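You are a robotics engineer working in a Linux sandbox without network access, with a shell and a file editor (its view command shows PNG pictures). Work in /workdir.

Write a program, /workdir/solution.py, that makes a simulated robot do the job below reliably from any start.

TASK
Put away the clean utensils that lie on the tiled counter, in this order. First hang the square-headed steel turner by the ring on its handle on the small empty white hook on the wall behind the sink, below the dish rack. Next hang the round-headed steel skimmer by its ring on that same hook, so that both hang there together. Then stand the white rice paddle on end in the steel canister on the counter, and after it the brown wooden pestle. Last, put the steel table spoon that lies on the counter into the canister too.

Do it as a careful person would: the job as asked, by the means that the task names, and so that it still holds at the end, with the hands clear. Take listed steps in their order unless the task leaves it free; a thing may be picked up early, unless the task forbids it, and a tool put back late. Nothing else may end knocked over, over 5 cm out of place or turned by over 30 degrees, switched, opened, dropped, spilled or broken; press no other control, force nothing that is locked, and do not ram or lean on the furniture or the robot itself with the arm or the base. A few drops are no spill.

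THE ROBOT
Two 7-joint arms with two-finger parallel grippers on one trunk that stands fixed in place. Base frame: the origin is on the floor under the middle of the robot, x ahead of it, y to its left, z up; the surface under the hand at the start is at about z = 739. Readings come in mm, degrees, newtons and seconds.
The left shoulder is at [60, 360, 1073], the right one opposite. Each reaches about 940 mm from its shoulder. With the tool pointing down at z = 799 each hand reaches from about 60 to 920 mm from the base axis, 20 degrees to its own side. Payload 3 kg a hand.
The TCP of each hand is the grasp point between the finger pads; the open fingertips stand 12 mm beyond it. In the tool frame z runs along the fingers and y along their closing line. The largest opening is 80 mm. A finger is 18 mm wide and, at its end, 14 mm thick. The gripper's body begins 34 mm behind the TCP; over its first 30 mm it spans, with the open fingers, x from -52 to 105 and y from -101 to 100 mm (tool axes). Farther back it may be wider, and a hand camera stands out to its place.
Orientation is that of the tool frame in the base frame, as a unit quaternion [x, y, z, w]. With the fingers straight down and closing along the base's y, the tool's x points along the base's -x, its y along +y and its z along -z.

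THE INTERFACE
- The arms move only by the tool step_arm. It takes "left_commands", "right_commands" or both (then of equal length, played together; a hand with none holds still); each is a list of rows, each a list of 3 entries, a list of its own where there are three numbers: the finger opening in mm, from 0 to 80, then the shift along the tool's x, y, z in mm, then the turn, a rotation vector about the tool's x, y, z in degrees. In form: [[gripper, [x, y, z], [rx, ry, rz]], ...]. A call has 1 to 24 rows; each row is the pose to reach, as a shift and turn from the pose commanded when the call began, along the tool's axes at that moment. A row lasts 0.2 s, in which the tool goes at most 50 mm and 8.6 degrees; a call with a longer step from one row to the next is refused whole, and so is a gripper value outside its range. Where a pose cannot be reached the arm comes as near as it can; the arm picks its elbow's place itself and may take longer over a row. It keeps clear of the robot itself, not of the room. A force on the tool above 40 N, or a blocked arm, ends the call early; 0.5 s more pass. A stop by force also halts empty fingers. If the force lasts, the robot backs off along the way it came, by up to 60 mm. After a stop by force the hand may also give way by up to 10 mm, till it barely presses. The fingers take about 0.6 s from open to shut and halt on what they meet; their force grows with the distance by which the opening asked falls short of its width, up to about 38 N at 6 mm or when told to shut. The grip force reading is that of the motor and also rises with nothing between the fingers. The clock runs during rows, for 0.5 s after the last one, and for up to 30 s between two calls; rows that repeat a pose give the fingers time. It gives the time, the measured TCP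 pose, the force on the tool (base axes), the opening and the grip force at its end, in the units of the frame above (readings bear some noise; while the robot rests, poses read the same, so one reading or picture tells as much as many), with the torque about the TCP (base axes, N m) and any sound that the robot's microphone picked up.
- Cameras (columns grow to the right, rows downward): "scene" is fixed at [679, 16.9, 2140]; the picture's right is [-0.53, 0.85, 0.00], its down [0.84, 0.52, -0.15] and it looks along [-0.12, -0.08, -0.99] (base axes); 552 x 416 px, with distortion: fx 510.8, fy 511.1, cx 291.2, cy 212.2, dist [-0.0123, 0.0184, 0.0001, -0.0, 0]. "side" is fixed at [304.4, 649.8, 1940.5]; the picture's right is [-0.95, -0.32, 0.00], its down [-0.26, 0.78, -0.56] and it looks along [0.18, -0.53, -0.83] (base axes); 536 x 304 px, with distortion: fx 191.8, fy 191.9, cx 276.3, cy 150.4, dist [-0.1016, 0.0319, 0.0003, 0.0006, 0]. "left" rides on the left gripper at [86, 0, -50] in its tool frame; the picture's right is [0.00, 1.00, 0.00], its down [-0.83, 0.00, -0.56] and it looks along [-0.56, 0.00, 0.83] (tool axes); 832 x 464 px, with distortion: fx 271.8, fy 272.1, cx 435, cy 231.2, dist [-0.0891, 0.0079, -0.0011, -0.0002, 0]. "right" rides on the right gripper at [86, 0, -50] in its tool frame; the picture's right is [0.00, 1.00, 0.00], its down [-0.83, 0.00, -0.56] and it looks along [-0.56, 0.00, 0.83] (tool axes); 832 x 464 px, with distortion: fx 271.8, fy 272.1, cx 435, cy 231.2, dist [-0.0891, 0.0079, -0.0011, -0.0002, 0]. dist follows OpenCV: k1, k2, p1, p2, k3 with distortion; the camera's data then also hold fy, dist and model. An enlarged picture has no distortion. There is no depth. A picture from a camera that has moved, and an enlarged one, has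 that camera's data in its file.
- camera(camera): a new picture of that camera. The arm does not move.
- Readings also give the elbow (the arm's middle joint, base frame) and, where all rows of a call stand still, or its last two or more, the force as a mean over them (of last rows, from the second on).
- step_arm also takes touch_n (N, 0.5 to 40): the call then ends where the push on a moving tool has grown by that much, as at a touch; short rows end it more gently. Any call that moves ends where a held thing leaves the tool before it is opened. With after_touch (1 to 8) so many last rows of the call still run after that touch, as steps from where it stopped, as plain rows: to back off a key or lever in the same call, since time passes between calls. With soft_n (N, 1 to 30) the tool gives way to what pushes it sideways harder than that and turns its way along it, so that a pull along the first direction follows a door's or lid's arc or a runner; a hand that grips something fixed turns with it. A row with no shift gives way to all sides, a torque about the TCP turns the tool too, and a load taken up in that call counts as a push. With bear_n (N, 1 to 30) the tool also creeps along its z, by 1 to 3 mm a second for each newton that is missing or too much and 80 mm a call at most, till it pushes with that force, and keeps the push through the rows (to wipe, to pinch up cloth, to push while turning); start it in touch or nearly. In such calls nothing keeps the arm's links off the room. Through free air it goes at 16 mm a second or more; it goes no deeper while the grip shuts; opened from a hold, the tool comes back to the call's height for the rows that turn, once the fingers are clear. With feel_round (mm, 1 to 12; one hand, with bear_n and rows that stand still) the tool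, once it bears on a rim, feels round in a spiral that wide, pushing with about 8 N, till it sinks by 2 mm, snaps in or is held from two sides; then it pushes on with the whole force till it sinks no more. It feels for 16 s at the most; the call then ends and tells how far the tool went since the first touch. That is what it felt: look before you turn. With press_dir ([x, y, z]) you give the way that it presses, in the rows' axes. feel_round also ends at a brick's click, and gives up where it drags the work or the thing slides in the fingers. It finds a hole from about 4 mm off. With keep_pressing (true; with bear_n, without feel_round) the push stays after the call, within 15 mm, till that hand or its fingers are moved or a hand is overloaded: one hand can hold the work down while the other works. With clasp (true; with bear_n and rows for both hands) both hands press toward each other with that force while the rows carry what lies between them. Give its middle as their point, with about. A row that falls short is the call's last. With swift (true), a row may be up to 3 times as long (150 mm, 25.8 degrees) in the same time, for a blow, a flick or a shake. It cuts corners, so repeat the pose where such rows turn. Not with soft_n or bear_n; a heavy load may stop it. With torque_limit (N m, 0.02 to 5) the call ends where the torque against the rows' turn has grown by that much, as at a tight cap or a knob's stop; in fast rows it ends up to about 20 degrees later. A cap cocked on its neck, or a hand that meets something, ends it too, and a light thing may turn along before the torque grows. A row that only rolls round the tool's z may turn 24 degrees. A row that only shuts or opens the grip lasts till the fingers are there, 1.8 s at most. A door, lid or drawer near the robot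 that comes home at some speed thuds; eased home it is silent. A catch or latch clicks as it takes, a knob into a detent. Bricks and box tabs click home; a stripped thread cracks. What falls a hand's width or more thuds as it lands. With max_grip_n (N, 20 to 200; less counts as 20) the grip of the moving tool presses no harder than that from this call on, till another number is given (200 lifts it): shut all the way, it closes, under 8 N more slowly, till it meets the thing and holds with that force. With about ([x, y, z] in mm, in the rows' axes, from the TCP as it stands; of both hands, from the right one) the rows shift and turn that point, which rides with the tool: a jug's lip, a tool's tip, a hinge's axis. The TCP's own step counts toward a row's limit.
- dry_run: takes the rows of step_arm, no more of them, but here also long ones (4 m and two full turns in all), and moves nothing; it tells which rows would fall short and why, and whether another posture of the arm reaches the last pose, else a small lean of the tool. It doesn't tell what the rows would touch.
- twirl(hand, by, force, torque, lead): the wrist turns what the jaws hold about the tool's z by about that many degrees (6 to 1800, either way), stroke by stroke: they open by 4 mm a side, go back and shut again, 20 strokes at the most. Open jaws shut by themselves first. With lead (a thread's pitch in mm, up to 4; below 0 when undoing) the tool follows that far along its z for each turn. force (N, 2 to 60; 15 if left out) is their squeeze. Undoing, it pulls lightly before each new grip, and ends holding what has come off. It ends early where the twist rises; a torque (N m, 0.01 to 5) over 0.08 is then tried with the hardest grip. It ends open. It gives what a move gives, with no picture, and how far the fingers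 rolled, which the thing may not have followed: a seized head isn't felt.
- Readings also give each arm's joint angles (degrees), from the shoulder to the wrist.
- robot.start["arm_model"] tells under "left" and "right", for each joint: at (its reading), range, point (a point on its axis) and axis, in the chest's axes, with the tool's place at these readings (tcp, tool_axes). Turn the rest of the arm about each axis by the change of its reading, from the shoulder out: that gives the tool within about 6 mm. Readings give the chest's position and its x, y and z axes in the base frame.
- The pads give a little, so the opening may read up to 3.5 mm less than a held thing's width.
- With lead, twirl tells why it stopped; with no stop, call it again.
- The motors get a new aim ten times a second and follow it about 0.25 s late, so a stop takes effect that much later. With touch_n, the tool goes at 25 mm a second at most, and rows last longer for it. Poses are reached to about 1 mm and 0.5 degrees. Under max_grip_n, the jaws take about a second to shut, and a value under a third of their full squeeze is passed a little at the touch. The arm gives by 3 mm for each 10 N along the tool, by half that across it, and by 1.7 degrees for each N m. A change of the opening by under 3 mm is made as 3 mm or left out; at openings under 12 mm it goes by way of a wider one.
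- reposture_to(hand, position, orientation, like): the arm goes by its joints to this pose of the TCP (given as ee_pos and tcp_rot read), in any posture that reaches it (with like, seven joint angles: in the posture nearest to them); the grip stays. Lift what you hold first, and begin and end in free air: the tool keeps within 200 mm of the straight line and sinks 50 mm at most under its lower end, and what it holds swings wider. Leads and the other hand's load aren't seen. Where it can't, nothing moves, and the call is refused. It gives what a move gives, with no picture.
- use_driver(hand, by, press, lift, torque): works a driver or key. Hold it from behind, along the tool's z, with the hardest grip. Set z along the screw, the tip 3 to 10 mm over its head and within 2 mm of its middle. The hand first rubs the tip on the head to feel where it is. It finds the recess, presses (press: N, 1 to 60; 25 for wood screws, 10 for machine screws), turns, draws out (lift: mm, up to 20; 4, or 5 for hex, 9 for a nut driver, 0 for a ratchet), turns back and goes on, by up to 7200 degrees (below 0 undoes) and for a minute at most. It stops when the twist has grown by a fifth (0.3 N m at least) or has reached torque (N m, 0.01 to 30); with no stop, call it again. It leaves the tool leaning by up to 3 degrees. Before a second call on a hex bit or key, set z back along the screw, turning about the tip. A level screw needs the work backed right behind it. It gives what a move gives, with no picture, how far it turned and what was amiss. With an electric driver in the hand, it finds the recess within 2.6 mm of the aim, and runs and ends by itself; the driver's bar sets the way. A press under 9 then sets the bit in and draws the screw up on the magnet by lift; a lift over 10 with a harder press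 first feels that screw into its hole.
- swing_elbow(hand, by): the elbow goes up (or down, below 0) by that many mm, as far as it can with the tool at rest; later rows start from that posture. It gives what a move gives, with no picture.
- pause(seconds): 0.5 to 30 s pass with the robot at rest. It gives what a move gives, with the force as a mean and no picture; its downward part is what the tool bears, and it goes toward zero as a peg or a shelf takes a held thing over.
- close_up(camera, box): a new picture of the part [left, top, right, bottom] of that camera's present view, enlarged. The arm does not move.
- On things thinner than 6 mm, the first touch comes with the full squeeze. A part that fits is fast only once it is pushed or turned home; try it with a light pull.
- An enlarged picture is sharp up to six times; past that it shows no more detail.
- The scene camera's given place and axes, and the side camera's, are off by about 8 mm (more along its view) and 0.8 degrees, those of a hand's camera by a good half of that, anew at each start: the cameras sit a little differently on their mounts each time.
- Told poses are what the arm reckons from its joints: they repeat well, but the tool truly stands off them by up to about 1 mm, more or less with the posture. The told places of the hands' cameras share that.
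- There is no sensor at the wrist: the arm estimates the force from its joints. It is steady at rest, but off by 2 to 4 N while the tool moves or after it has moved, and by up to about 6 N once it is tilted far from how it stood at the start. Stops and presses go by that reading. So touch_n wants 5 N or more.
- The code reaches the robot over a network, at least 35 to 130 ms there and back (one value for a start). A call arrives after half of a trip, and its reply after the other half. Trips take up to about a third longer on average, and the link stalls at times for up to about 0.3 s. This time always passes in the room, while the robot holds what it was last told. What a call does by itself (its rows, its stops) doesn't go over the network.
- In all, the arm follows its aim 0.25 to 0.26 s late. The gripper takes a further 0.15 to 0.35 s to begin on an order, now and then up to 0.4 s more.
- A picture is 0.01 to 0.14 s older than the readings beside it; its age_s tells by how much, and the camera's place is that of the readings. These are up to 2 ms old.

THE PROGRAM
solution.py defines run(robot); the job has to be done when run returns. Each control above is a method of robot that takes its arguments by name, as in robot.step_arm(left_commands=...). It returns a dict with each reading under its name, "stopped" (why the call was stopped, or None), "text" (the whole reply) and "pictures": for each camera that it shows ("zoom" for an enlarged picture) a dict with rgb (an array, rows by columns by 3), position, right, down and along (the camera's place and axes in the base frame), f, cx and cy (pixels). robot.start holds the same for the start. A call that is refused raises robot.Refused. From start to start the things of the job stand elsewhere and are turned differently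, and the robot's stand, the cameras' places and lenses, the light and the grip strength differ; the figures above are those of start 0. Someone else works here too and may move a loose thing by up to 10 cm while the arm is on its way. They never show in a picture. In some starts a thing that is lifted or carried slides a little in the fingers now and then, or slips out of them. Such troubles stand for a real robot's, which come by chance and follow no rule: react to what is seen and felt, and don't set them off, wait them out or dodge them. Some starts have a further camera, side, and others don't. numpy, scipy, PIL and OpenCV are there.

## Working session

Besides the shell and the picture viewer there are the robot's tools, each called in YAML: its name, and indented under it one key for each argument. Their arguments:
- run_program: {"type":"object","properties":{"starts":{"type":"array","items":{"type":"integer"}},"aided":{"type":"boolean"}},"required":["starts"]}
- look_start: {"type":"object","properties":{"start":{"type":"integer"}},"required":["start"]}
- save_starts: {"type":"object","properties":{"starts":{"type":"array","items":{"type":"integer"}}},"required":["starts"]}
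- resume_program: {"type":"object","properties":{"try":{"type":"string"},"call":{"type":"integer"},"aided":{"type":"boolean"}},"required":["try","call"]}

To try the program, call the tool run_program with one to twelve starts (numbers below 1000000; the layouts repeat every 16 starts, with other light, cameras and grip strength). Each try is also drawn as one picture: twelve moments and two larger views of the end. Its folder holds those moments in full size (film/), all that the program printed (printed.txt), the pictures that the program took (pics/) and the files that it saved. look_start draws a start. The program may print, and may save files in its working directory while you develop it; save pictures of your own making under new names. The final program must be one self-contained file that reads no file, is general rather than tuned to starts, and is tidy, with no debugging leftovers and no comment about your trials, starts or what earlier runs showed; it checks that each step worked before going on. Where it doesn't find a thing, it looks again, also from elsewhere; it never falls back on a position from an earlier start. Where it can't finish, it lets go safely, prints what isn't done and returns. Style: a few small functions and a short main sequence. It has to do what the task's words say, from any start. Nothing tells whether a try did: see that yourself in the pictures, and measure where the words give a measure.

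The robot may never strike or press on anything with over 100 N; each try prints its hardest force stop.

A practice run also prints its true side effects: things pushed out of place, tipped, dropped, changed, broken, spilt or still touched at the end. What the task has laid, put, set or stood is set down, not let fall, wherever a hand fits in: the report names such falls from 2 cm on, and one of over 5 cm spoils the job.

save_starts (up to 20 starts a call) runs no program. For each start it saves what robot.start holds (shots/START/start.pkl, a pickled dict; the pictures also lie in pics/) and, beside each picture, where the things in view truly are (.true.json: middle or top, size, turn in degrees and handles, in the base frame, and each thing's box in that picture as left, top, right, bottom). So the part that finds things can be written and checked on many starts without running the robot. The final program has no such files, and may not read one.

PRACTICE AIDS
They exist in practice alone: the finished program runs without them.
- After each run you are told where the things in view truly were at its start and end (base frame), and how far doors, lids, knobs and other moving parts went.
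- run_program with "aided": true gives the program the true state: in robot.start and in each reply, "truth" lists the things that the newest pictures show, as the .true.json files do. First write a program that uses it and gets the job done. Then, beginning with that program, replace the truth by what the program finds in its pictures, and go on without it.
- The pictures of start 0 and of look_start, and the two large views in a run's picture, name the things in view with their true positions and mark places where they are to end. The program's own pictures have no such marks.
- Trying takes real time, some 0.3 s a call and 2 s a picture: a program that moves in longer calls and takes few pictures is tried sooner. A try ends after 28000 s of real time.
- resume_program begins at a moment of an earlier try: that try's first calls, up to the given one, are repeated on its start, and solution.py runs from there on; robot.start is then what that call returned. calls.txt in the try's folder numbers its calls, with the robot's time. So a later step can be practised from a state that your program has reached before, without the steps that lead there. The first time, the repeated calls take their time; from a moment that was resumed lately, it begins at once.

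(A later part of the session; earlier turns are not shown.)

```bash
cd /workdir; python3 -c "
import numpy,scipy,cv2,PIL;print(numpy.__version__,scipy.__version__,cv2.__version__,PIL.__version__)"
python3 -c "import matplotlib" ; python3 -c "import torch"; python3 -c "import sklearn"; which gcc g++
cat > truth.py <<'E'
import json,glob,pickle
def truth(s):
    d={}
    for f in glob.glob(f'/workdir/shots/{s}/pics/*.true.json'):
        for t in json.load(open(f))['things']:
            d.setdefault(t['name'],t)
    return d
def start(s): return pickle.load(open(f'/workdir/shots/{s}/start.pkl','rb'))
E
python3 -c "
from truth import *
for s in range(16):
    d=truth(s); st=start(s)
    print('---',s,list(st['pictures']),st['left_ee_pos'],st['right_ee_pos'],st['chest position'], [ (p['rgb'].shape[:2],p['f']) for p in st['pictures'].values()])
    for n in ['steel turner','steel skimmer','rice paddle','pestle','table spoon','steel canister','rack pot','white hook']:
        t=d.get(n)
        print('   ',n,{k:v for k,v in t.items() if k not in('name','box')} if t else None)
    print('   other',[k for k in d if k not in ['steel turner','steel skimmer','rice paddle','pestle','table spoon','steel canister','rack pot','white hook']])
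"
```

```text
2.3.5 1.16.1 4.12.0 12.3.0
--- 0 ['scene', 'right', 'left', 'side'] [522.1, 349.0, 1350.4] [479.7, -69.7, 1309.0] [-0.1, 0.0, 1073.1] [((416, 552), 510.8), ((464, 832), 271.8), ((464, 832), 271.8), ((304, 536), 191.8)]
    steel turner {'centre': [561.0, -30.0, 741.0], 'size': [56.0, 4.0, 247.0], 'yaw': -90.0, 'tilt': 90, 'foot_top_z': [738.0, 743.0]}
    steel skimmer {'centre': [563.0, 100.0, 741.0], 'size': [68.0, 4.0, 251.0], 'yaw': -90.0, 'tilt': 90, 'foot_top_z': [738.0, 743.0]}
    rice paddle {'centre': [465.0, 229.0, 744.0], 'size': [190.0, 55.0, 10.0], 'yaw': -178.0, 'tilt': 0, 'foot_top_z': [739.0, 749.0]}
    pestle {'centre': [643.0, 413.0, 759.0], 'size': [46.0, 46.0, 172.0], 'yaw': -90.0, 'tilt': 92, 'foot_top_z': [729.0, 789.0], 'handles': [[676.0, 421.0, 758.0]]}
    table spoon {'centre': [493.0, 580.0, 741.0], 'size': [160.0, 36.0, 10.0], 'yaw': 4.0, 'tilt': 3, 'foot_top_z': [732.0, 751.0]}
    steel canister {'centre': [684.0, 267.0, 802.0], 'size': [116.0, 116.0, 125.0], 'yaw': 25.0, 'tilt': 0, 'foot_top_z': [739.0, 864.0]}
    rack pot {'top': [684.0, 267.0, 743.0], 'size': [79.0, 79.0], 'yaw': 25.0}
    white hook {'top': [871.0, -454.0, 1175.0], 'size': [8.0, 24.0], 'yaw': -90.0}
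   other ['rice bowl', 'steel dipper', 'hand towel', 'tea cup']
--- 1 ['scene', 'right', 'left', 'side'] [442.0, 278.4, 1283.4] [452.8, -174.0, 1346.1] [0.0, -0.0, 1072.9] [((416, 552), 488.9), ((464, 832), 271.8), ((464, 832), 271.8), ((304, 536), 229.0)]
    steel turner {'centre': [611.0, -80.0, 741.0], 'size': [56.0, 4.0, 247.0], 'yaw': -90.0, 'tilt': 90, 'foot_top_z': [738.0, 743.0]}
    steel skimmer {'centre': [613.0, 50.0, 741.0], 'size': [68.0, 4.0, 251.0], 'yaw': -90.0, 'tilt': 90, 'foot_top_z': [738.0, 743.0]}
    rice paddle {'centre': [515.0, 222.0, 744.0], 'size': [190.0, 55.0, 10.0], 'yaw': -177.0, 'tilt': 0, 'foot_top_z': [739.0, 749.0]}
    pestle {'centre': [693.0, 363.0, 759.0], 'size': [46.0, 46.0, 172.0], 'yaw': -90.0, 'tilt': 92, 'foot_top_z': [729.0, 789.0], 'handles': [[726.0, 371.0, 758.0]]}
    table spoon {'centre': [536.0, 511.0, 741.0], 'size': [160.0, 36.0, 10.0], 'yaw': 100.0, 'tilt': 3, 'foot_top_z': [732.0, 751.0]}
    steel canister {'centre': [715.0, 213.0, 802.0], 'size': [116.0, 116.0, 125.0], 'yaw': 31.0, 'tilt': 0, 'foot_top_z': [739.0, 864.0]}
    rack pot {'top': [715.0, 213.0, 743.0], 'size': [79.0, 79.0], 'yaw': 31.0}
    white hook {'top': [921.0, -504.0, 1175.0], 'size': [8.0, 24.0], 'yaw': -90.0}
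   other ['rice bowl']
--- 2 ['scene', 'right', 'left', 'side'] [535.4, 295.6, 1277.4] [463.0, -144.3, 1342.1] [-0.1, -0.1, 1073.1] [((416, 552), 354.2), ((464, 832), 271.8), ((464, 832), 271.8), ((304, 536), 377.8)]
    steel turner {'centre': [511.0, -80.0, 741.0], 'size': [56.0, 4.0, 247.0], 'yaw': -90.0, 'tilt': 90, 'foot_top_z': [738.0, 743.0]}
    steel skimmer {'centre': [513.0, 50.0, 741.0], 'size': [68.0, 4.0, 251.0], 'yaw': -90.0, 'tilt': 90, 'foot_top_z': [738.0, 743.0]}
    rice paddle {'centre': [460.0, 191.0, 744.0], 'size': [190.0, 55.0, 10.0], 'yaw': -85.0, 'tilt': 0, 'foot_top_z': [739.0, 749.0]}
    pestle {'centre': [593.0, 363.0, 759.0], 'size': [46.0, 46.0, 172.0], 'yaw': -90.0, 'tilt': 92, 'foot_top_z': [729.0, 789.0], 'handles': [[626.0, 371.0, 758.0]]}
    table spoon {'centre': [491.0, 529.0, 741.0], 'size': [160.0, 36.0, 10.0], 'yaw': 54.0, 'tilt': 3, 'foot_top_z': [732.0, 751.0]}
    steel canister {'centre': [626.0, 157.0, 802.0], 'size': [116.0, 116.0, 125.0], 'yaw': -93.0, 'tilt': 0, 'foot_top_z': [739.0, 864.0]}
    rack pot {'top': [626.0, 157.0, 743.0], 'size': [79.0, 79.0], 'yaw': -93.0}
    white hook {'top': [821.0, -504.0, 1175.0], 'size': [8.0, 24.0], 'yaw': -90.0}
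   other ['rice bowl', 'steel dipper', 'hand towel', 'towel loop']
--- 3 ['scene', 'right', 'left', 'side'] [481.6, 350.6, 1299.6] [468.3, -127.2, 1269.6] [0.0, 0.1, 1072.9] [((416, 552), 361.5), ((464, 832), 271.8), ((464, 832), 271.8), ((304, 536), 252.1)]
    steel turner {'centre': [561.0, 20.0, 741.0], 'size': [56.0, 4.0, 247.0], 'yaw': -90.0, 'tilt': 90, 'foot_top_z': [738.0, 743.0]}
    steel skimmer {'centre': [563.0, 150.0, 741.0], 'size': [68.0, 4.0, 251.0], 'yaw': -90.0, 'tilt': 90, 'foot_top_z': [738.0, 743.0]}
    rice paddle {'centre': [491.0, 290.0, 744.0], 'size': [190.0, 55.0, 10.0], 'yaw': 168.0, 'tilt': 0, 'foot_top_z': [739.0, 749.0]}
    pestle {'centre': [643.0, 463.0, 759.0], 'size': [46.0, 46.0, 172.0], 'yaw': -90.0, 'tilt': 92, 'foot_top_z': [729.0, 789.0], 'handles': [[676.0, 471.0, 758.0]]}
    table spoon {'centre': [439.0, 568.0, 741.0], 'size': [160.0, 36.0, 10.0], 'yaw': 106.0, 'tilt': 3, 'foot_top_z': [732.0, 751.0]}
    steel canister {'centre': [711.0, 307.0, 802.0], 'size': [116.0, 116.0, 125.0], 'yaw': -81.0, 'tilt': 0, 'foot_top_z': [739.0, 864.0]}
    rack pot {'top': [711.0, 307.0, 743.0], 'size': [79.0, 79.0], 'yaw': -81.0}
    white hook {'top': [871.0, -404.0, 1175.0], 'size': [8.0, 24.0], 'yaw': -90.0}
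   other ['rice bowl', 'steel dipper', 'small cup', 'towel loop']
--- 4 ['scene', 'right', 'left', 'side'] [468.3, 333.4, 1271.1] [471.2, -112.8, 1311.7] [-0.1, 0.1, 1073.1] [((416, 552), 430.6), ((464, 832), 271.8), ((464, 832), 271.8), ((304, 536), 258.5)]
    steel turner {'centre': [461.0, -30.0, 741.0], 'size': [56.0, 4.0, 247.0], 'yaw': -90.0, 'tilt': 90, 'foot_top_z': [738.0, 743.0]}
    steel skimmer {'centre': [463.0, 100.0, 741.0], 'size': [68.0, 4.0, 251.0], 'yaw': -90.0, 'tilt': 90, 'foot_top_z': [738.0, 743.0]}
    rice paddle {'centre': [360.0, 225.0, 744.0], 'size': [190.0, 55.0, 10.0], 'yaw': -139.0, 'tilt': 0, 'foot_top_z': [739.0, 749.0]}
    pestle {'centre': [543.0, 413.0, 759.0], 'size': [46.0, 46.0, 172.0], 'yaw': -90.0, 'tilt': 92, 'foot_top_z': [729.0, 789.0], 'handles': [[576.0, 421.0, 758.0]]}
    table spoon {'centre': [403.0, 541.0, 741.0], 'size': [160.0, 36.0, 10.0], 'yaw': 43.0, 'tilt': 3, 'foot_top_z': [732.0, 751.0]}
    steel canister {'centre': [606.0, 210.0, 802.0], 'size': [116.0, 116.0, 125.0], 'yaw': 99.0, 'tilt': 0, 'foot_top_z': [739.0, 864.0]}
    rack pot {'top': [606.0, 210.0, 743.0], 'size': [79.0, 79.0], 'yaw': 99.0}
    white hook {'top': [771.0, -454.0, 1175.0], 'size': [8.0, 24.0], 'yaw': -90.0}
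   other ['rice bowl', 'steel dipper', 'towel loop', 'hand towel', 'small cup']
--- 5 ['scene', 'right', 'left', 'side'] [510.6, 294.8, 1344.5] [512.2, -189.8, 1346.9] [0.2, 0.1, 1072.9] [((416, 552), 574.8), ((464, 832), 271.8), ((464, 832), 271.8), ((304, 536), 387.9)]
    steel turner {'centre': [511.0, -80.0, 741.0], 'size': [56.0, 4.0, 247.0], 'yaw': -90.0, 'tilt': 90, 'foot_top_z': [738.0, 743.0]}
    steel skimmer {'centre': [513.0, 50.0, 741.0], 'size': [68.0, 4.0, 251.0], 'yaw': -90.0, 'tilt': 90, 'foot_top_z': [738.0, 743.0]}
    rice paddle {'centre': [441.0, 175.0, 744.0], 'size': [190.0, 55.0, 10.0], 'yaw': 138.0, 'tilt': 0, 'foot_top_z': [739.0, 749.0]}
    pestle {'centre': [593.0, 363.0, 759.0], 'size': [46.0, 46.0, 172.0], 'yaw': -90.0, 'tilt': 92, 'foot_top_z': [729.0, 789.0], 'handles': [[626.0, 371.0, 758.0]]}
    table spoon {'centre': [413.0, 346.0, 741.0], 'size': [160.0, 36.0, 10.0], 'yaw': 52.0, 'tilt': 3, 'foot_top_z': [732.0, 751.0]}
    steel canister {'centre': [664.0, 227.0, 802.0], 'size': [116.0, 116.0, 125.0], 'yaw': 89.0, 'tilt': 0, 'foot_top_z': [739.0, 864.0]}
    rack pot {'top': [664.0, 227.0, 743.0], 'size': [79.0, 79.0], 'yaw': 89.0}
    white hook {'top': [821.0, -504.0, 1175.0], 'size': [8.0, 24.0], 'yaw': -90.0}
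   other ['rice bowl', 'towel loop', 'steel dipper', 'small cup', 'tea cup']
--- 6 ['scene', 'right', 'left', 'side'] [525.7, 307.5, 1294.0] [537.0, -226.6, 1281.6] [-0.1, 0.0, 1073.1] [((416, 552), 370.1), ((464, 832), 271.8), ((464, 832), 271.8), ((304, 536), 253.9)]
    steel turner {'centre': [511.0, -80.0, 741.0], 'size': [56.0, 4.0, 247.0], 'yaw': -90.0, 'tilt': 90, 'foot_top_z': [738.0, 743.0]}
    steel skimmer {'centre': [513.0, 50.0, 741.0], 'size': [68.0, 4.0, 251.0], 'yaw': -90.0, 'tilt': 90, 'foot_top_z': [738.0, 743.0]}
    rice paddle {'centre': [416.0, 219.0, 744.0], 'size': [190.0, 55.0, 10.0], 'yaw': -76.0, 'tilt': 0, 'foot_top_z': [739.0, 749.0]}
    pestle {'centre': [593.0, 363.0, 759.0], 'size': [46.0, 46.0, 172.0], 'yaw': -90.0, 'tilt': 92, 'foot_top_z': [729.0, 789.0], 'handles': [[626.0, 371.0, 758.0]]}
    table spoon {'centre': [490.0, 483.0, 741.0], 'size': [160.0, 36.0, 10.0], 'yaw': -31.0, 'tilt': 3, 'foot_top_z': [732.0, 751.0]}
    steel canister {'centre': [638.0, 213.0, 802.0], 'size': [116.0, 116.0, 125.0], 'yaw': 140.0, 'tilt': 0, 'foot_top_z': [739.0, 864.0]}
    rack pot {'top': [638.0, 213.0, 743.0], 'size': [79.0, 79.0], 'yaw': 140.0}
    white hook None
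   other ['rice bowl', 'small cup', 'steel dipper', 'towel loop', 'hand towel', 'kitchen tap spout']
--- 7 ['scene', 'right', 'left', 'side'] [448.0, 186.2, 1369.2] [455.8, -166.8, 1286.8] [0.0, 0.1, 1073.1] [((416, 552), 344.2), ((464, 832), 271.8), ((464, 832), 271.8), ((304, 536), 387.9)]
    steel turner {'centre': [561.0, -80.0, 741.0], 'size': [56.0, 4.0, 247.0], 'yaw': -90.0, 'tilt': 90, 'foot_top_z': [738.0, 743.0]}
    steel skimmer {'centre': [563.0, 50.0, 741.0], 'size': [68.0, 4.0, 251.0], 'yaw': -90.0, 'tilt': 90, 'foot_top_z': [738.0, 743.0]}
    rice paddle {'centre': [459.0, 303.0, 744.0], 'size': [190.0, 55.0, 10.0], 'yaw': -52.0, 'tilt': 0, 'foot_top_z': [739.0, 749.0]}
    pestle {'centre': [643.0, 363.0, 759.0], 'size': [46.0, 46.0, 172.0], 'yaw': -90.0, 'tilt': 92, 'foot_top_z': [729.0, 789.0], 'handles': [[676.0, 371.0, 758.0]]}
    table spoon {'centre': [563.0, 507.0, 741.0], 'size': [160.0, 36.0, 10.0], 'yaw': -55.0, 'tilt': 3, 'foot_top_z': [732.0, 751.0]}
    steel canister {'centre': [697.0, 175.0, 802.0], 'size': [116.0, 116.0, 125.0], 'yaw': -54.0, 'tilt': 0, 'foot_top_z': [739.0, 864.0]}
    rack pot {'top': [697.0, 175.0, 743.0], 'size': [79.0, 79.0], 'yaw': -54.0}
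    white hook {'top': [871.0, -504.0, 1175.0], 'size': [8.0, 24.0], 'yaw': -90.0}
   other ['rice bowl', 'steel dipper', 'small cup', 'towel loop']
--- 8 ['scene', 'right', 'left', 'side'] [477.0, 214.9, 1294.7] [454.7, -169.5, 1350.1] [-0.0, 0.1, 1073.1] [((416, 552), 395.7), ((464, 832), 271.8), ((464, 832), 271.8), ((304, 536), 387.9)]
    steel turner {'centre': [511.0, -80.0, 741.0], 'size': [56.0, 4.0, 247.0], 'yaw': -90.0, 'tilt': 90, 'foot_top_z': [738.0, 743.0]}
    steel skimmer {'centre': [513.0, 50.0, 741.0], 'size': [68.0, 4.0, 251.0], 'yaw': -90.0, 'tilt': 90, 'foot_top_z': [738.0, 743.0]}
    rice paddle {'centre': [400.0, 180.0, 744.0], 'size': [190.0, 55.0, 10.0], 'yaw': -57.0, 'tilt': 0, 'foot_top_z': [739.0, 749.0]}
    pestle {'centre': [593.0, 363.0, 759.0], 'size': [46.0, 46.0, 172.0], 'yaw': -90.0, 'tilt': 92, 'foot_top_z': [729.0, 789.0], 'handles': [[626.0, 371.0, 758.0]]}
    table spoon {'centre': [406.0, 605.0, 741.0], 'size': [160.0, 36.0, 10.0], 'yaw': 34.0, 'tilt': 4, 'foot_top_z': [731.0, 751.0]}
    steel canister {'centre': [645.0, 174.0, 802.0], 'size': [116.0, 116.0, 125.0], 'yaw': 137.0, 'tilt': 0, 'foot_top_z': [739.0, 864.0]}
    rack pot {'top': [645.0, 174.0, 743.0], 'size': [79.0, 79.0], 'yaw': 137.0}
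    white hook {'top': [821.0, -504.0, 1175.0], 'size': [8.0, 24.0], 'yaw': -90.0}
   other ['rice bowl', 'steel dipper', 'towel loop', 'hand towel', 'tea cup']
--- 9 ['scene', 'right', 'left', 'side'] [592.9, 249.9, 1267.9] [486.6, -170.8, 1290.5] [-0.0, -0.1, 1073.1] [((416, 552), 424.2), ((464, 832), 271.8), ((464, 832), 271.8), ((304, 536), 199.6)]
    steel turner {'centre': [611.0, -80.0, 741.0], 'size': [56.0, 4.0, 247.0], 'yaw': -90.0, 'tilt': 90, 'foot_top_z': [738.0, 743.0]}
    steel skimmer {'centre': [613.0, 50.0, 741.0], 'size': [68.0, 4.0, 251.0], 'yaw': -90.0, 'tilt': 90, 'foot_top_z': [738.0, 743.0]}
    rice paddle {'centre': [515.0, 195.0, 744.0], 'size': [190.0, 55.0, 10.0], 'yaw': -44.0, 'tilt': 0, 'foot_top_z': [739.0, 749.0]}
    pestle {'centre': [693.0, 362.0, 759.0], 'size': [46.0, 46.0, 172.0], 'yaw': -90.0, 'tilt': 92, 'foot_top_z': [729.0, 789.0], 'handles': [[726.0, 371.0, 758.0]]}
    table spoon {'centre': [566.0, 590.0, 741.0], 'size': [160.0, 36.0, 10.0], 'yaw': 111.0, 'tilt': 3, 'foot_top_z': [732.0, 751.0]}
    steel canister {'centre': [707.0, 220.0, 802.0], 'size': [116.0, 116.0, 125.0], 'yaw': -36.0, 'tilt': 0, 'foot_top_z': [739.0, 864.0]}
    rack pot {'top': [707.0, 220.0, 743.0], 'size': [79.0, 79.0], 'yaw': -36.0}
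    white hook {'top': [921.0, -504.0, 1175.0], 'size': [8.0, 24.0], 'yaw': -90.0}
   other ['steel dipper', 'rice bowl', 'hand towel', 'towel loop']
--- 10 ['scene', 'right', 'left', 'side'] [464.5, 307.4, 1289.2] [480.6, -67.5, 1311.4] [-0.1, -0.1, 1072.9] [((416, 552), 462.9), ((464, 832), 271.8), ((464, 832), 271.8), ((304, 536), 387.9)]
    steel turner {'centre': [561.0, -30.0, 741.0], 'size': [56.0, 4.0, 247.0], 'yaw': -90.0, 'tilt': 90, 'foot_top_z': [738.0, 743.0]}
    steel skimmer {'centre': [563.0, 100.0, 741.0], 'size': [68.0, 4.0, 251.0], 'yaw': -90.0, 'tilt': 90, 'foot_top_z': [738.0, 743.0]}
    rice paddle {'centre': [451.0, 376.0, 744.0], 'size': [190.0, 55.0, 10.0], 'yaw': 94.0, 'tilt': 0, 'foot_top_z': [739.0, 749.0]}
    pestle {'centre': [643.0, 413.0, 759.0], 'size': [46.0, 46.0, 172.0], 'yaw': -90.0, 'tilt': 92, 'foot_top_z': [729.0, 789.0], 'handles': [[676.0, 421.0, 758.0]]}
    table spoon {'centre': [492.0, 574.0, 741.0], 'size': [160.0, 36.0, 10.0], 'yaw': 35.0, 'tilt': 3, 'foot_top_z': [732.0, 751.0]}
    steel canister {'centre': [574.0, 214.0, 802.0], 'size': [116.0, 116.0, 125.0], 'yaw': 18.0, 'tilt': 0, 'foot_top_z': [739.0, 864.0]}
    rack pot {'top': [574.0, 214.0, 743.0], 'size': [79.0, 79.0], 'yaw': 18.0}
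    white hook {'top': [871.0, -454.0, 1175.0], 'size': [8.0, 24.0], 'yaw': -90.0}
   other ['rice bowl', 'steel dipper', 'towel loop', 'hand towel', 'tea cup']
--- 11 ['scene', 'right', 'left', 'side'] [517.0, 306.8, 1348.7] [475.2, -203.8, 1307.7] [-0.1, 0.0, 1073.1] [((416, 552), 433.5), ((464, 832), 271.8), ((464, 832), 271.8), ((304, 536), 210.6)]
    steel turner {'centre': [511.0, -80.0, 741.0], 'size': [56.0, 4.0, 247.0], 'yaw': -90.0, 'tilt': 90, 'foot_top_z': [738.0, 743.0]}
    steel skimmer {'centre': [513.0, 50.0, 741.0], 'size': [68.0, 4.0, 251.0], 'yaw': -90.0, 'tilt': 90, 'foot_top_z': [738.0, 743.0]}
    rice paddle {'centre': [439.0, 217.0, 744.0], 'size': [190.0, 55.0, 10.0], 'yaw': 93.0, 'tilt': 0, 'foot_top_z': [739.0, 749.0]}
    pestle {'centre': [593.0, 363.0, 759.0], 'size': [46.0, 46.0, 172.0], 'yaw': -90.0, 'tilt': 92, 'foot_top_z': [729.0, 789.0], 'handles': [[626.0, 371.0, 758.0]]}
    table spoon {'centre': [430.0, 537.0, 741.0], 'size': [160.0, 36.0, 10.0], 'yaw': -147.0, 'tilt': 3, 'foot_top_z': [732.0, 751.0]}
    steel canister {'centre': [639.0, 182.0, 802.0], 'size': [116.0, 116.0, 125.0], 'yaw': -166.0, 'tilt': 0, 'foot_top_z': [739.0, 864.0]}
    rack pot {'top': [639.0, 182.0, 743.0], 'size': [79.0, 79.0], 'yaw': -166.0}
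    white hook {'top': [821.0, -504.0, 1175.0], 'size': [8.0, 24.0], 'yaw': -90.0}
   other ['rice bowl', 'towel loop', 'steel dipper', 'small cup', 'hand towel']
--- 12 ['scene', 'right', 'left', 'side'] [558.6, 372.3, 1267.3] [473.6, -103.9, 1328.9] [0.3, 0.1, 1073.1] [((416, 552), 442.9), ((464, 832), 271.8), ((464, 832), 271.8), ((304, 536), 385.9)]
    steel turner {'centre': [511.0, -30.0, 741.0], 'size': [56.0, 4.0, 247.0], 'yaw': -90.0, 'tilt': 90, 'foot_top_z': [738.0, 743.0]}
    steel skimmer {'centre': [513.0, 100.0, 741.0], 'size': [68.0, 4.0, 251.0], 'yaw': -90.0, 'tilt': 90, 'foot_top_z': [738.0, 743.0]}
    rice paddle {'centre': [460.0, 260.0, 744.0], 'size': [190.0, 55.0, 10.0], 'yaw': -90.0, 'tilt': 0, 'foot_top_z': [739.0, 749.0]}
    pestle {'centre': [593.0, 413.0, 759.0], 'size': [46.0, 46.0, 172.0], 'yaw': -90.0, 'tilt': 92, 'foot_top_z': [729.0, 789.0], 'handles': [[626.0, 421.0, 758.0]]}
    table spoon {'centre': [403.0, 497.0, 741.0], 'size': [160.0, 36.0, 10.0], 'yaw': 41.0, 'tilt': 4, 'foot_top_z': [731.0, 751.0]}
    steel canister {'centre': [630.0, 215.0, 802.0], 'size': [116.0, 116.0, 125.0], 'yaw': 67.0, 'tilt': 0, 'foot_top_z': [739.0, 864.0]}
    rack pot {'top': [630.0, 215.0, 743.0], 'size': [79.0, 79.0], 'yaw': 67.0}
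    white hook {'top': [821.0, -454.0, 1175.0], 'size': [8.0, 24.0], 'yaw': -90.0}
   other ['rice bowl', 'steel dipper', 'hand towel', 'towel loop']
--- 13 ['scene', 'right', 'left', 'side'] [478.5, 303.2, 1337.5] [470.4, -118.0, 1307.1] [0.0, -0.1, 1073.0] [((416, 552), 389.1), ((464, 832), 271.8), ((464, 832), 271.8), ((304, 536), 387.9)]
    steel turner {'centre': [561.0, -30.0, 741.0], 'size': [56.0, 4.0, 247.0], 'yaw': -90.0, 'tilt': 90, 'foot_top_z': [738.0, 743.0]}
    steel skimmer {'centre': [563.0, 100.0, 741.0], 'size': [68.0, 4.0, 251.0], 'yaw': -90.0, 'tilt': 90, 'foot_top_z': [738.0, 743.0]}
    rice paddle {'centre': [500.0, 210.0, 744.0], 'size': [190.0, 55.0, 10.0], 'yaw': 153.0, 'tilt': 0, 'foot_top_z': [739.0, 749.0]}
    pestle {'centre': [643.0, 412.0, 759.0], 'size': [46.0, 46.0, 172.0], 'yaw': -90.0, 'tilt': 92, 'foot_top_z': [729.0, 789.0], 'handles': [[676.0, 421.0, 758.0]]}
    table spoon {'centre': [492.0, 376.0, 741.0], 'size': [160.0, 36.0, 10.0], 'yaw': 93.0, 'tilt': 3, 'foot_top_z': [732.0, 751.0]}
    steel canister {'centre': [727.0, 253.0, 802.0], 'size': [116.0, 116.0, 125.0], 'yaw': 0.0, 'tilt': 0, 'foot_top_z': [739.0, 864.0]}
    rack pot {'top': [727.0, 253.0, 743.0], 'size': [79.0, 79.0], 'yaw': 0.0}
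    white hook {'top': [871.0, -454.0, 1175.0], 'size': [8.0, 24.0], 'yaw': -90.0}
   other ['rice bowl', 'steel dipper', 'small cup', 'towel loop']
--- 14 ['scene', 'right', 'left', 'side'] [495.4, 288.8, 1357.5] [473.4, -106.8, 1362.1] [-0.1, 0.0, 1073.0] [((416, 552), 492.5), ((464, 832), 271.8), ((464, 832), 271.8), ((304, 536), 218.5)]
    steel turner {'centre': [461.0, -30.0, 741.0], 'size': [56.0, 4.0, 247.0], 'yaw': -90.0, 'tilt': 90, 'foot_top_z': [738.0, 743.0]}
    steel skimmer {'centre': [463.0, 100.0, 741.0], 'size': [68.0, 4.0, 251.0], 'yaw': -90.0, 'tilt': 90, 'foot_top_z': [738.0, 743.0]}
    rice paddle {'centre': [377.0, 220.0, 744.0], 'size': [190.0, 55.0, 10.0], 'yaw': 5.0, 'tilt': 0, 'foot_top_z': [739.0, 749.0]}
    pestle {'centre': [543.0, 413.0, 759.0], 'size': [46.0, 46.0, 172.0], 'yaw': -90.0, 'tilt': 92, 'foot_top_z': [729.0, 789.0], 'handles': [[576.0, 421.0, 758.0]]}
    table spoon {'centre': [449.0, 519.0, 741.0], 'size': [160.0, 36.0, 10.0], 'yaw': 167.0, 'tilt': 3, 'foot_top_z': [732.0, 751.0]}
    steel canister {'centre': [591.0, 265.0, 802.0], 'size': [116.0, 116.0, 125.0], 'yaw': -47.0, 'tilt': 0, 'foot_top_z': [739.0, 864.0]}
    rack pot {'top': [591.0, 265.0, 743.0], 'size': [79.0, 79.0], 'yaw': -47.0}
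    white hook {'top': [771.0, -454.0, 1175.0], 'size': [8.0, 24.0], 'yaw': -90.0}
   other ['rice bowl', 'steel dipper', 'towel loop', 'tea cup']
--- 15 ['scene', 'right', 'left', 'side'] [589.7, 369.6, 1334.8] [452.1, -174.9, 1340.9] [0.1, -0.2, 1073.0] [((416, 552), 376.4), ((464, 832), 271.8), ((464, 832), 271.8), ((304, 536), 387.9)]
    steel turner {'centre': [511.0, -80.0, 741.0], 'size': [56.0, 4.0, 247.0], 'yaw': -90.0, 'tilt': 90, 'foot_top_z': [738.0, 743.0]}
    steel skimmer {'centre': [513.0, 50.0, 741.0], 'size': [68.0, 4.0, 251.0], 'yaw': -90.0, 'tilt': 90, 'foot_top_z': [738.0, 743.0]}
    rice paddle {'centre': [431.0, 183.0, 744.0], 'size': [190.0, 55.0, 10.0], 'yaw': 154.0, 'tilt': 0, 'foot_top_z': [739.0, 749.0]}
    pestle {'centre': [593.0, 363.0, 759.0], 'size': [46.0, 46.0, 172.0], 'yaw': -90.0, 'tilt': 92, 'foot_top_z': [729.0, 789.0], 'handles': [[626.0, 371.0, 758.0]]}
    table spoon {'centre': [466.0, 473.0, 741.0], 'size': [160.0, 36.0, 10.0], 'yaw': 12.0, 'tilt': 3, 'foot_top_z': [732.0, 751.0]}
    steel canister {'centre': [633.0, 191.0, 802.0], 'size': [116.0, 116.0, 125.0], 'yaw': 70.0, 'tilt': 0, 'foot_top_z': [739.0, 864.0]}
    rack pot {'top': [633.0, 191.0, 743.0], 'size': [79.0, 79.0], 'yaw': 70.0}
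    white hook {'top': [821.0, -504.0, 1175.0], 'size': [8.0, 24.0], 'yaw': -90.0}
   other ['towel loop', 'rice bowl', 'hand towel', 'steel dipper']Traceback (most recent call last):
  File "<string>", line 1, in <module>
    import matplotlib
ModuleNotFoundError: No module named 'matplotlib'
Traceback (most recent call last):
  File "<string>", line 1, in <module>
    import torch
ModuleNotFoundError: No module named 'torch'
Traceback (most recent call last):
  File "<string>", line 1, in <module>
    import sklearn
ModuleNotFoundError: No module named 'sklearn'
which: no gcc in (/usr/local/sbin:/usr/local/bin:/usr/sbin:/usr/bin:/sbin:/bin)
which: no g++ in (/usr/local/sbin:/usr/local/bin:/usr/sbin:/usr/bin:/sbin:/bin)
```

```bash
cd /workdir; mkdir -p v; python3 -c "
from truth import *
import numpy as np,cv2
for cam,sc,nc in (('scene',0.8,4),('left',0.55,4),('right',0.55,4),('side',0.8,4)):
    ims=[cv2.resize(start(s)['pictures'][cam]['rgb'][:,:,::-1],None,fx=sc,fy=sc,interpolation=cv2.INTER_AREA) for s in range(16)]
    cv2.imwrite(f'v/all_{cam}.png',np.vstack([np.hstack(ims[i:i+nc]) for i in range(0,16,nc)]))
"
```

```text
(no output)
```

View /workdir/v/all_scene.png

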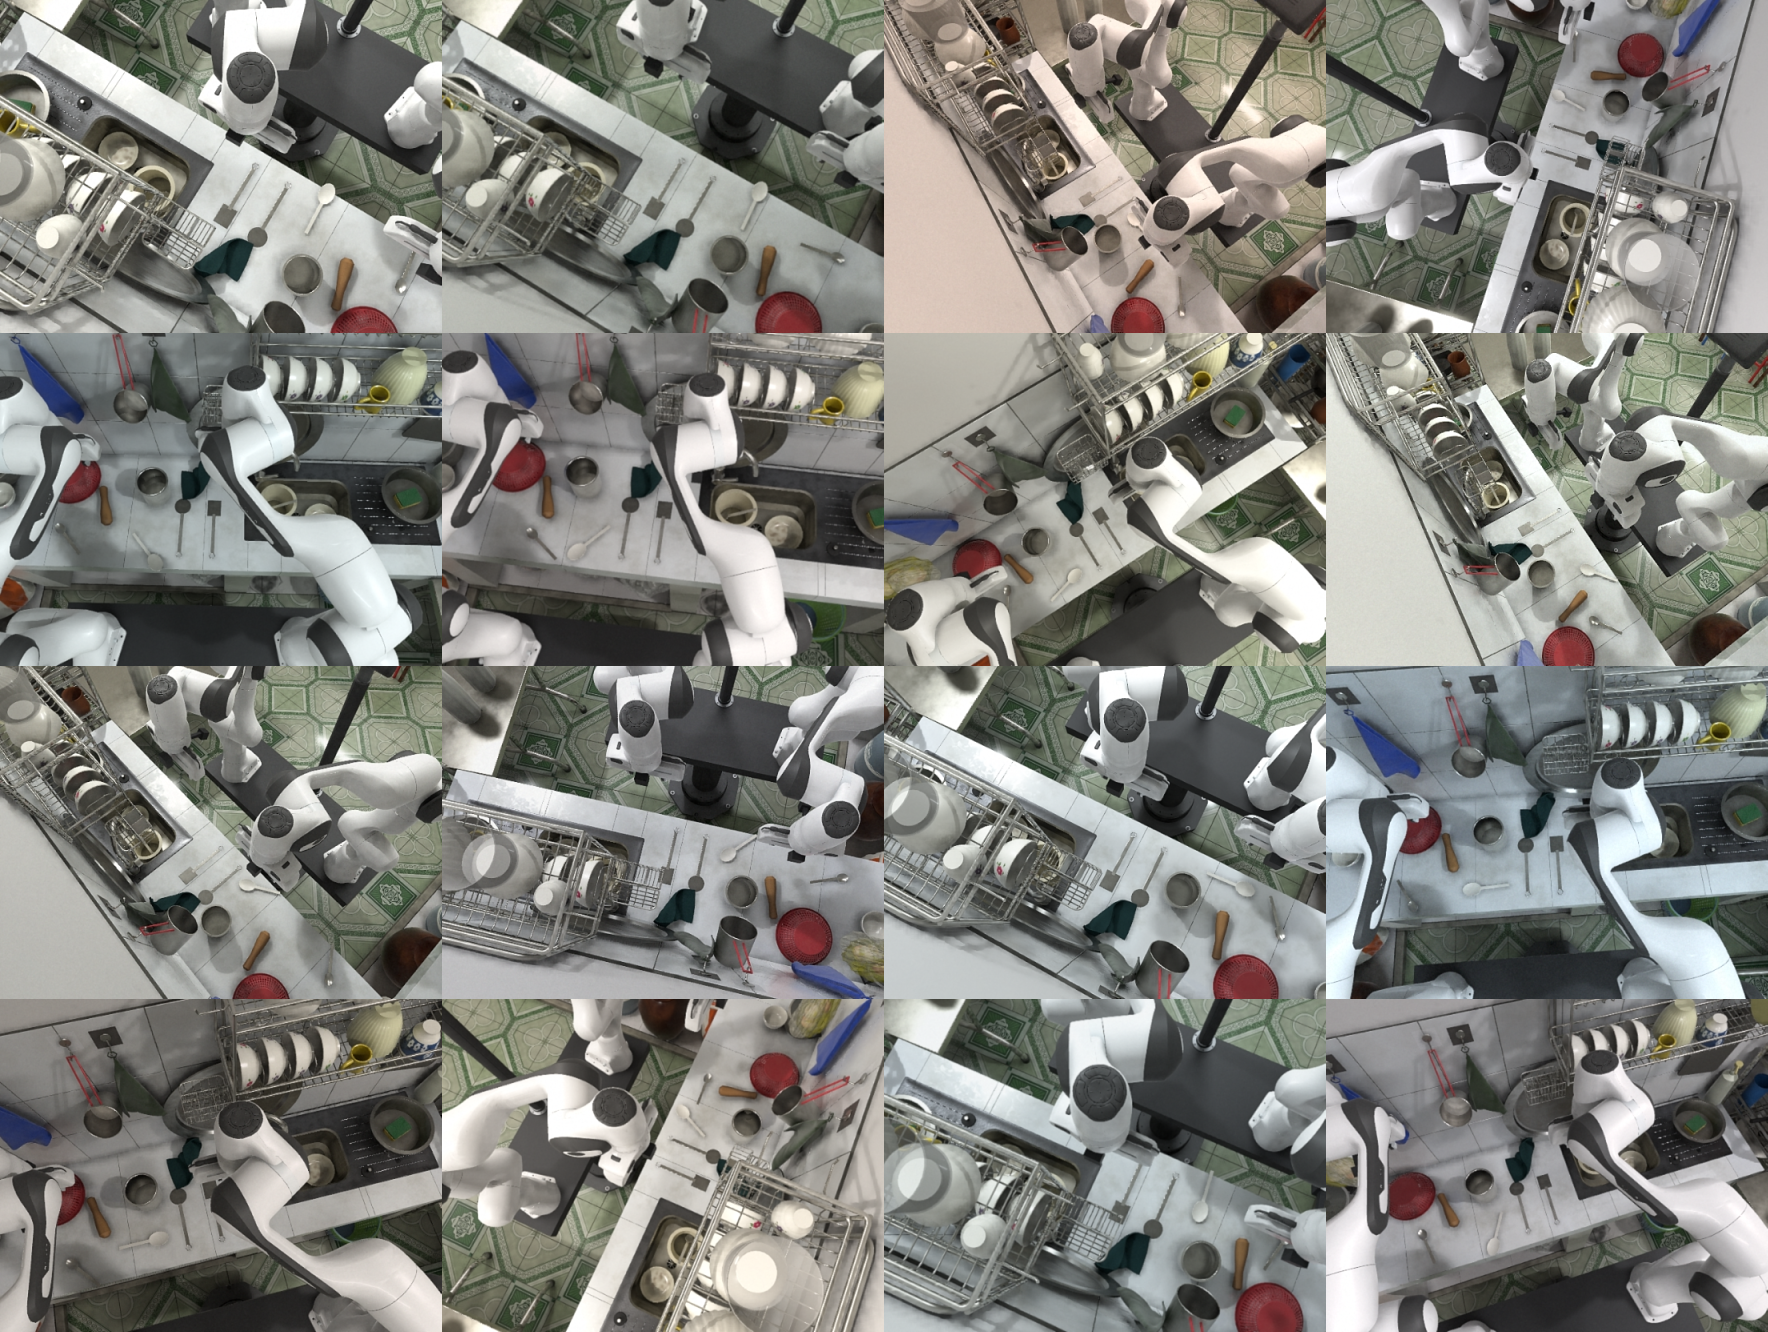

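View /workdir/v/all_left.png

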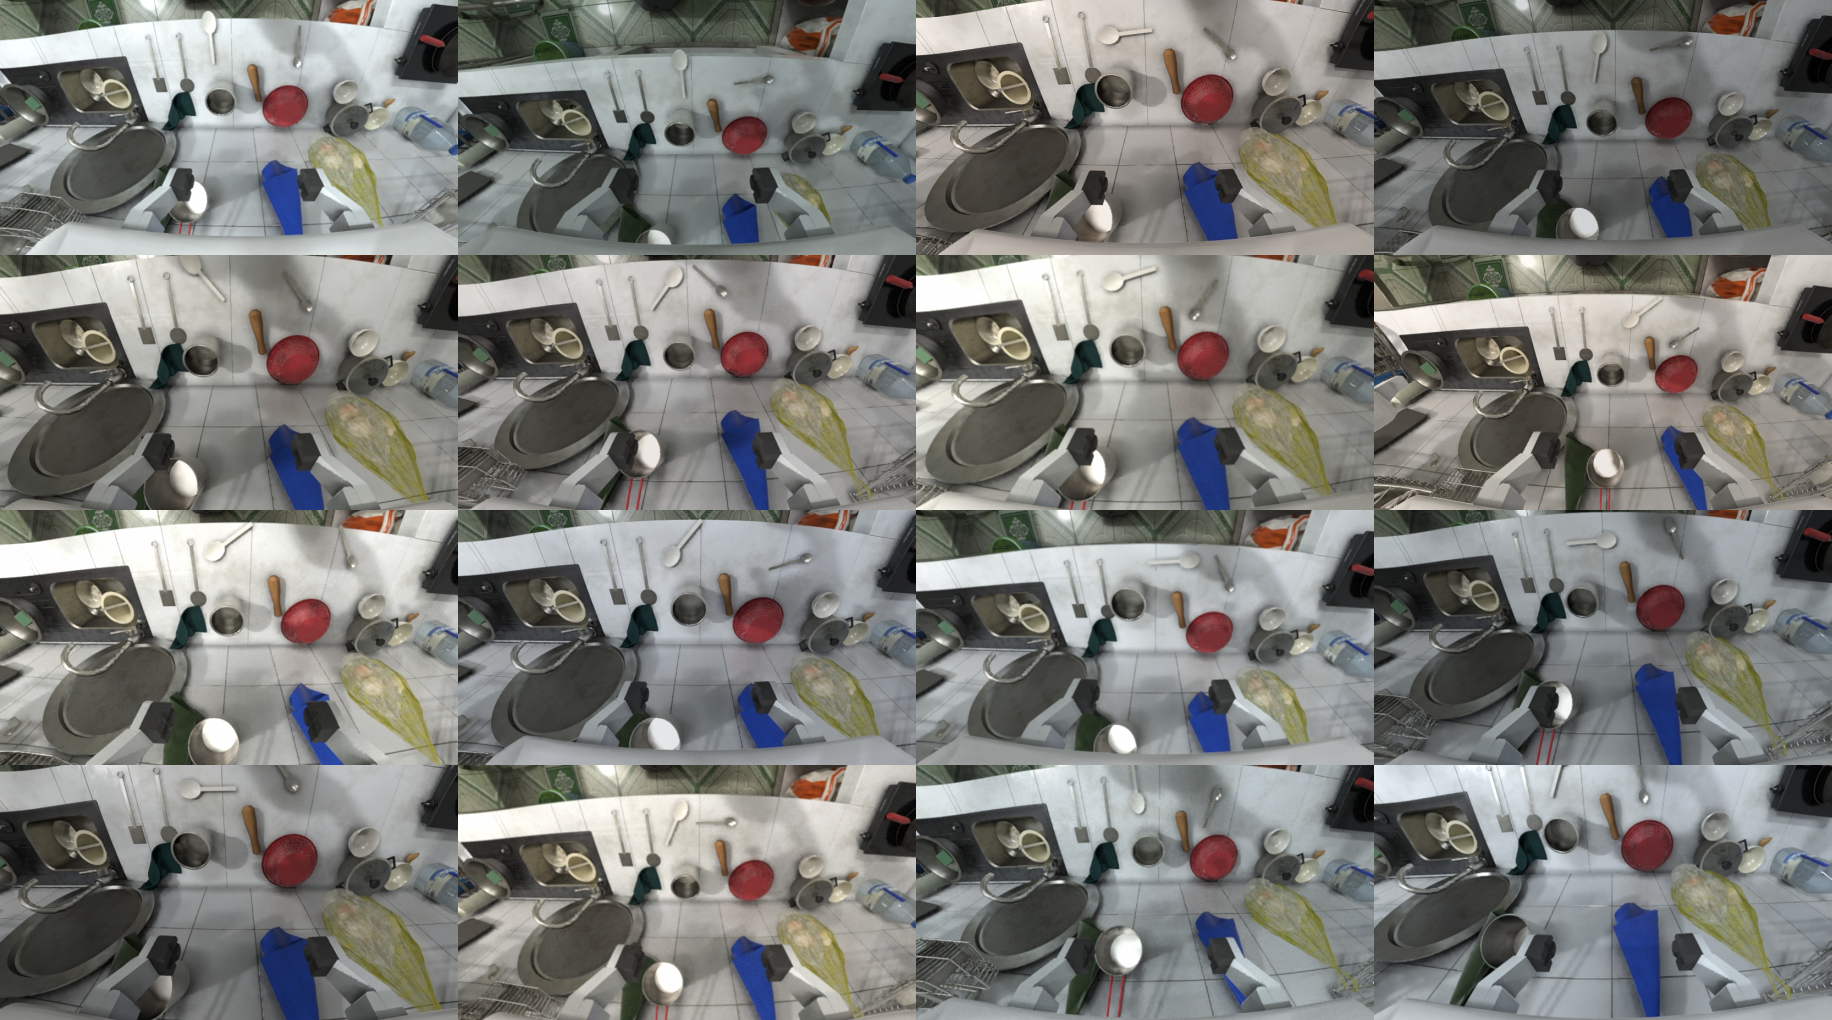

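```bash
cd /workdir; cat > kin.py <<'E'
import numpy as np
from scipy.spatial.transform import Rotation as Rot
from scipy.optimize import least_squares
class Model:
    def __init__(s,m,chest=(0,0,1073)):
        s.at=np.array(m['at']); s.ax=np.array(m['axis']); s.ax/=np.linalg.norm(s.ax,axis=1)[:,None]
        s.pt=np.array(m['point'])+chest; s.rng=np.array(m['range']); s.tcp=np.array(m['tcp'])+chest; s.R=np.array(m['tool_axes']).T
    def fk(s,q,full=False):
        R=np.eye(3); t=np.zeros(3); P=[];A=[]
        Rs=Rot.from_rotvec(s.ax*np.radians(np.asarray(q)-s.at)[:,None]).as_matrix()
        for i in range(7):
            P.append(R@s.pt[i]+t); A.append(R@s.ax[i])
            t=t+R@(s.pt[i]-Rs[i]@s.pt[i]); R=R@Rs[i]
        if full: return R@s.tcp+t,R@s.R,np.array(P),np.array(A)
        return R@s.tcp+t,R@s.R
    def ik(s,p,R,q0,w=0.02,margin=3,it=60):
        q=np.clip(np.array(q0,float),s.rng[:,0]+margin,s.rng[:,1]-margin)
        def f(q):
            a,B=s.fk(q)
            return np.r_[a-p,Rot.from_matrix(B@R.T).as_rotvec()*300,w*(q-q0)]
        r=least_squares(f,q,bounds=(s.rng[:,0]+margin-1e-6,s.rng[:,1]-margin+1e-6),max_nfev=it)
        return r.x,np.linalg.norm(r.fun[:6])
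def frame(z,x):
    z=np.array(z,float);z/=np.linalg.norm(z);x=np.array(x,float);x=x-z*(x@z);x/=np.linalg.norm(x)
    return np.c_[x,np.cross(z,x),z]
E
python3 -c "
from kin import *; from truth import *
np.set_printoptions(precision=0,suppress=True,linewidth=200)
m=Model(start(0)['arm_model']['right'])
for hx,hy in ((771,-454),(871,-404),(921,-504)):
  for back in (0,120):
    p=np.array([hx-back,hy,1120.]); R=frame([1,0,0],[0,0,1])
    for q0 in ([0,10,0,90,0,-10,-180],[0,10,0,90,150,20,-30],[0,10,0,90,-150,20,30],[-30,40,60,90,90,20,-90],[30,40,-60,90,-90,20,90]):
        q,e=m.ik(p,R,np.array(q0,float)); P=m.fk(q,True)[2]
        print(hx,back,q,round(e,1),'elbow',P[3],'wrist',P[5])
"

```

```text
771 0 [ -65.   44.   64.  115.  -16.  -30. -206.] 73.7 elbow [ 229. -553. 1275.] wrist [ 569. -466. 1097.]
771 0 [ 32.  17. -43. 114. 161.  39.  26.] 10.5 elbow [ 216. -330. 1358.] wrist [ 564. -424. 1203.]
771 0 [ -80.   96.   97.  110. -161.   30. -114.] 20.3 elbow [ 193. -657. 1050.] wrist [ 565. -543. 1104.]
771 0 [ 30.  16. -41. 114. 161.  39.  26.] 10.5 elbow [ 215. -334. 1359.] wrist [ 564. -426. 1204.]
771 0 [  65.   96.  -91.  116. -161.   51.   84.] 73.1 elbow [ 269. -111. 1041.] wrist [ 572. -360. 1056.]
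771 120 [  81.  -41.  -93.  141.  -20.  -30. -206.] 92.4 elbow [ 108. -580. 1310.] wrist [ 435. -483. 1116.]
771 120 [-76. -15.  64. 138. 161.  46.  27.] 4.7 elbow [ 120. -297. 1388.] wrist [ 444. -418. 1200.]
771 120 [  79.  -96.  -83.  135. -161.   35. -110.] 19.1 elbow [  82. -685. 1049.] wrist [ 443. -543. 1109.]
771 120 [-161.    7.  150.  137.  161.   41.   11.] 7.2 elbow [ 103. -389. 1395.] wrist [ 444. -445. 1207.]
771 120 [  80.   96.  -87.  142. -161.   62.   86.] 74.7 elbow [ 194.  -65. 1036.] wrist [ 447. -365. 1046.]
871 0 [ -32.   49.   41.   89.   -4.  -30. -206.] 50.9 elbow [ 324. -463. 1235.] wrist [ 678. -390. 1081.]
871 0 [ 36.  39. -49.  88. 161.  29.  45.] 22.5 elbow [ 293. -270. 1283.] wrist [ 666. -357. 1198.]
871 0 [ -60.   96.   99.   87. -161.   28. -117.] 23.2 elbow [ 289. -591. 1053.] wrist [ 667. -494. 1101.]
871 0 [ 35.  39. -48.  88. 161.  29.  45.] 22.5 elbow [ 293. -272. 1284.] wrist [ 666. -357. 1199.]
871 0 [ -60.   96.   99.   87. -161.   28. -117.] 23.2 elbow [ 289. -591. 1053.] wrist [ 667. -494. 1101.]
871 120 [ -63.   34.   64.  120.   -6.  -30. -206.] 90.9 elbow [ 220. -510. 1315.] wrist [ 549. -415. 1122.]
871 120 [ 69.  33. -80. 119. 161.  41.  48.] 26.2 elbow [ 202. -215. 1329.] wrist [ 544. -357. 1199.]
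871 120 [ -81.   96.   98.  118. -161.   38. -112.] 28.0 elbow [ 192. -658. 1051.] wrist [ 545. -496. 1114.]
871 120 [ 69.  33. -80. 119. 161.  41.  48.] 26.2 elbow [ 202. -216. 1329.] wrist [ 544. -358. 1199.]
871 120 [ -81.   96.   98.  118. -161.   38. -112.] 28.0 elbow [ 192. -658. 1051.] wrist [ 545. -496. 1114.]
921 0 [ -37.   64.   47.   73.  -18.  -30. -206.] 0.1 elbow [ 342. -497. 1163.] wrist [ 714. -466. 1041.]
921 0 [-18.  43.  12.  66. 153.  19.  17.] 0.0 elbow [ 327. -426. 1249.] wrist [ 714. -478. 1204.]
921 0 [ -51.   92.   95.   59. -161.    8. -113.] 0.2 elbow [ 323. -554. 1070.] wrist [ 714. -585. 1085.]
921 0 [-44.  61.  60.  59. 161.   8. -30.] 0.0 elbow [ 323. -514. 1191.] wrist [ 714. -548. 1196.]
921 0 [  32.   96.  -99.   68. -161.   33.   85.] 57.8 elbow [ 370. -261. 1052.] wrist [ 732. -411. 1077.]
921 120 [ -64.   52.   62.  105.  -23.  -30. -206.] 50.7 elbow [ 247. -573. 1235.] wrist [ 599. -505. 1074.]
921 120 [-15.  19.   3. 104. 158.  35.  17.] 0.0 elbow [ 235. -403. 1345.] wrist [ 594. -478. 1204.]
921 120 [ -77.   96.   97.   99. -161.   22. -115.] 11.0 elbow [ 209. -650. 1050.] wrist [ 595. -589. 1093.]
921 120 [-63.  33.  58. 101. 161.  27. -10.] 0.1 elbow [ 217. -513. 1315.] wrist [ 594. -520. 1207.]
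921 120 [  55.   96.  -92.  108. -161.   53.   84.] 72.8 elbow [ 309. -151. 1042.] wrist [ 603. -411. 1058.]
```

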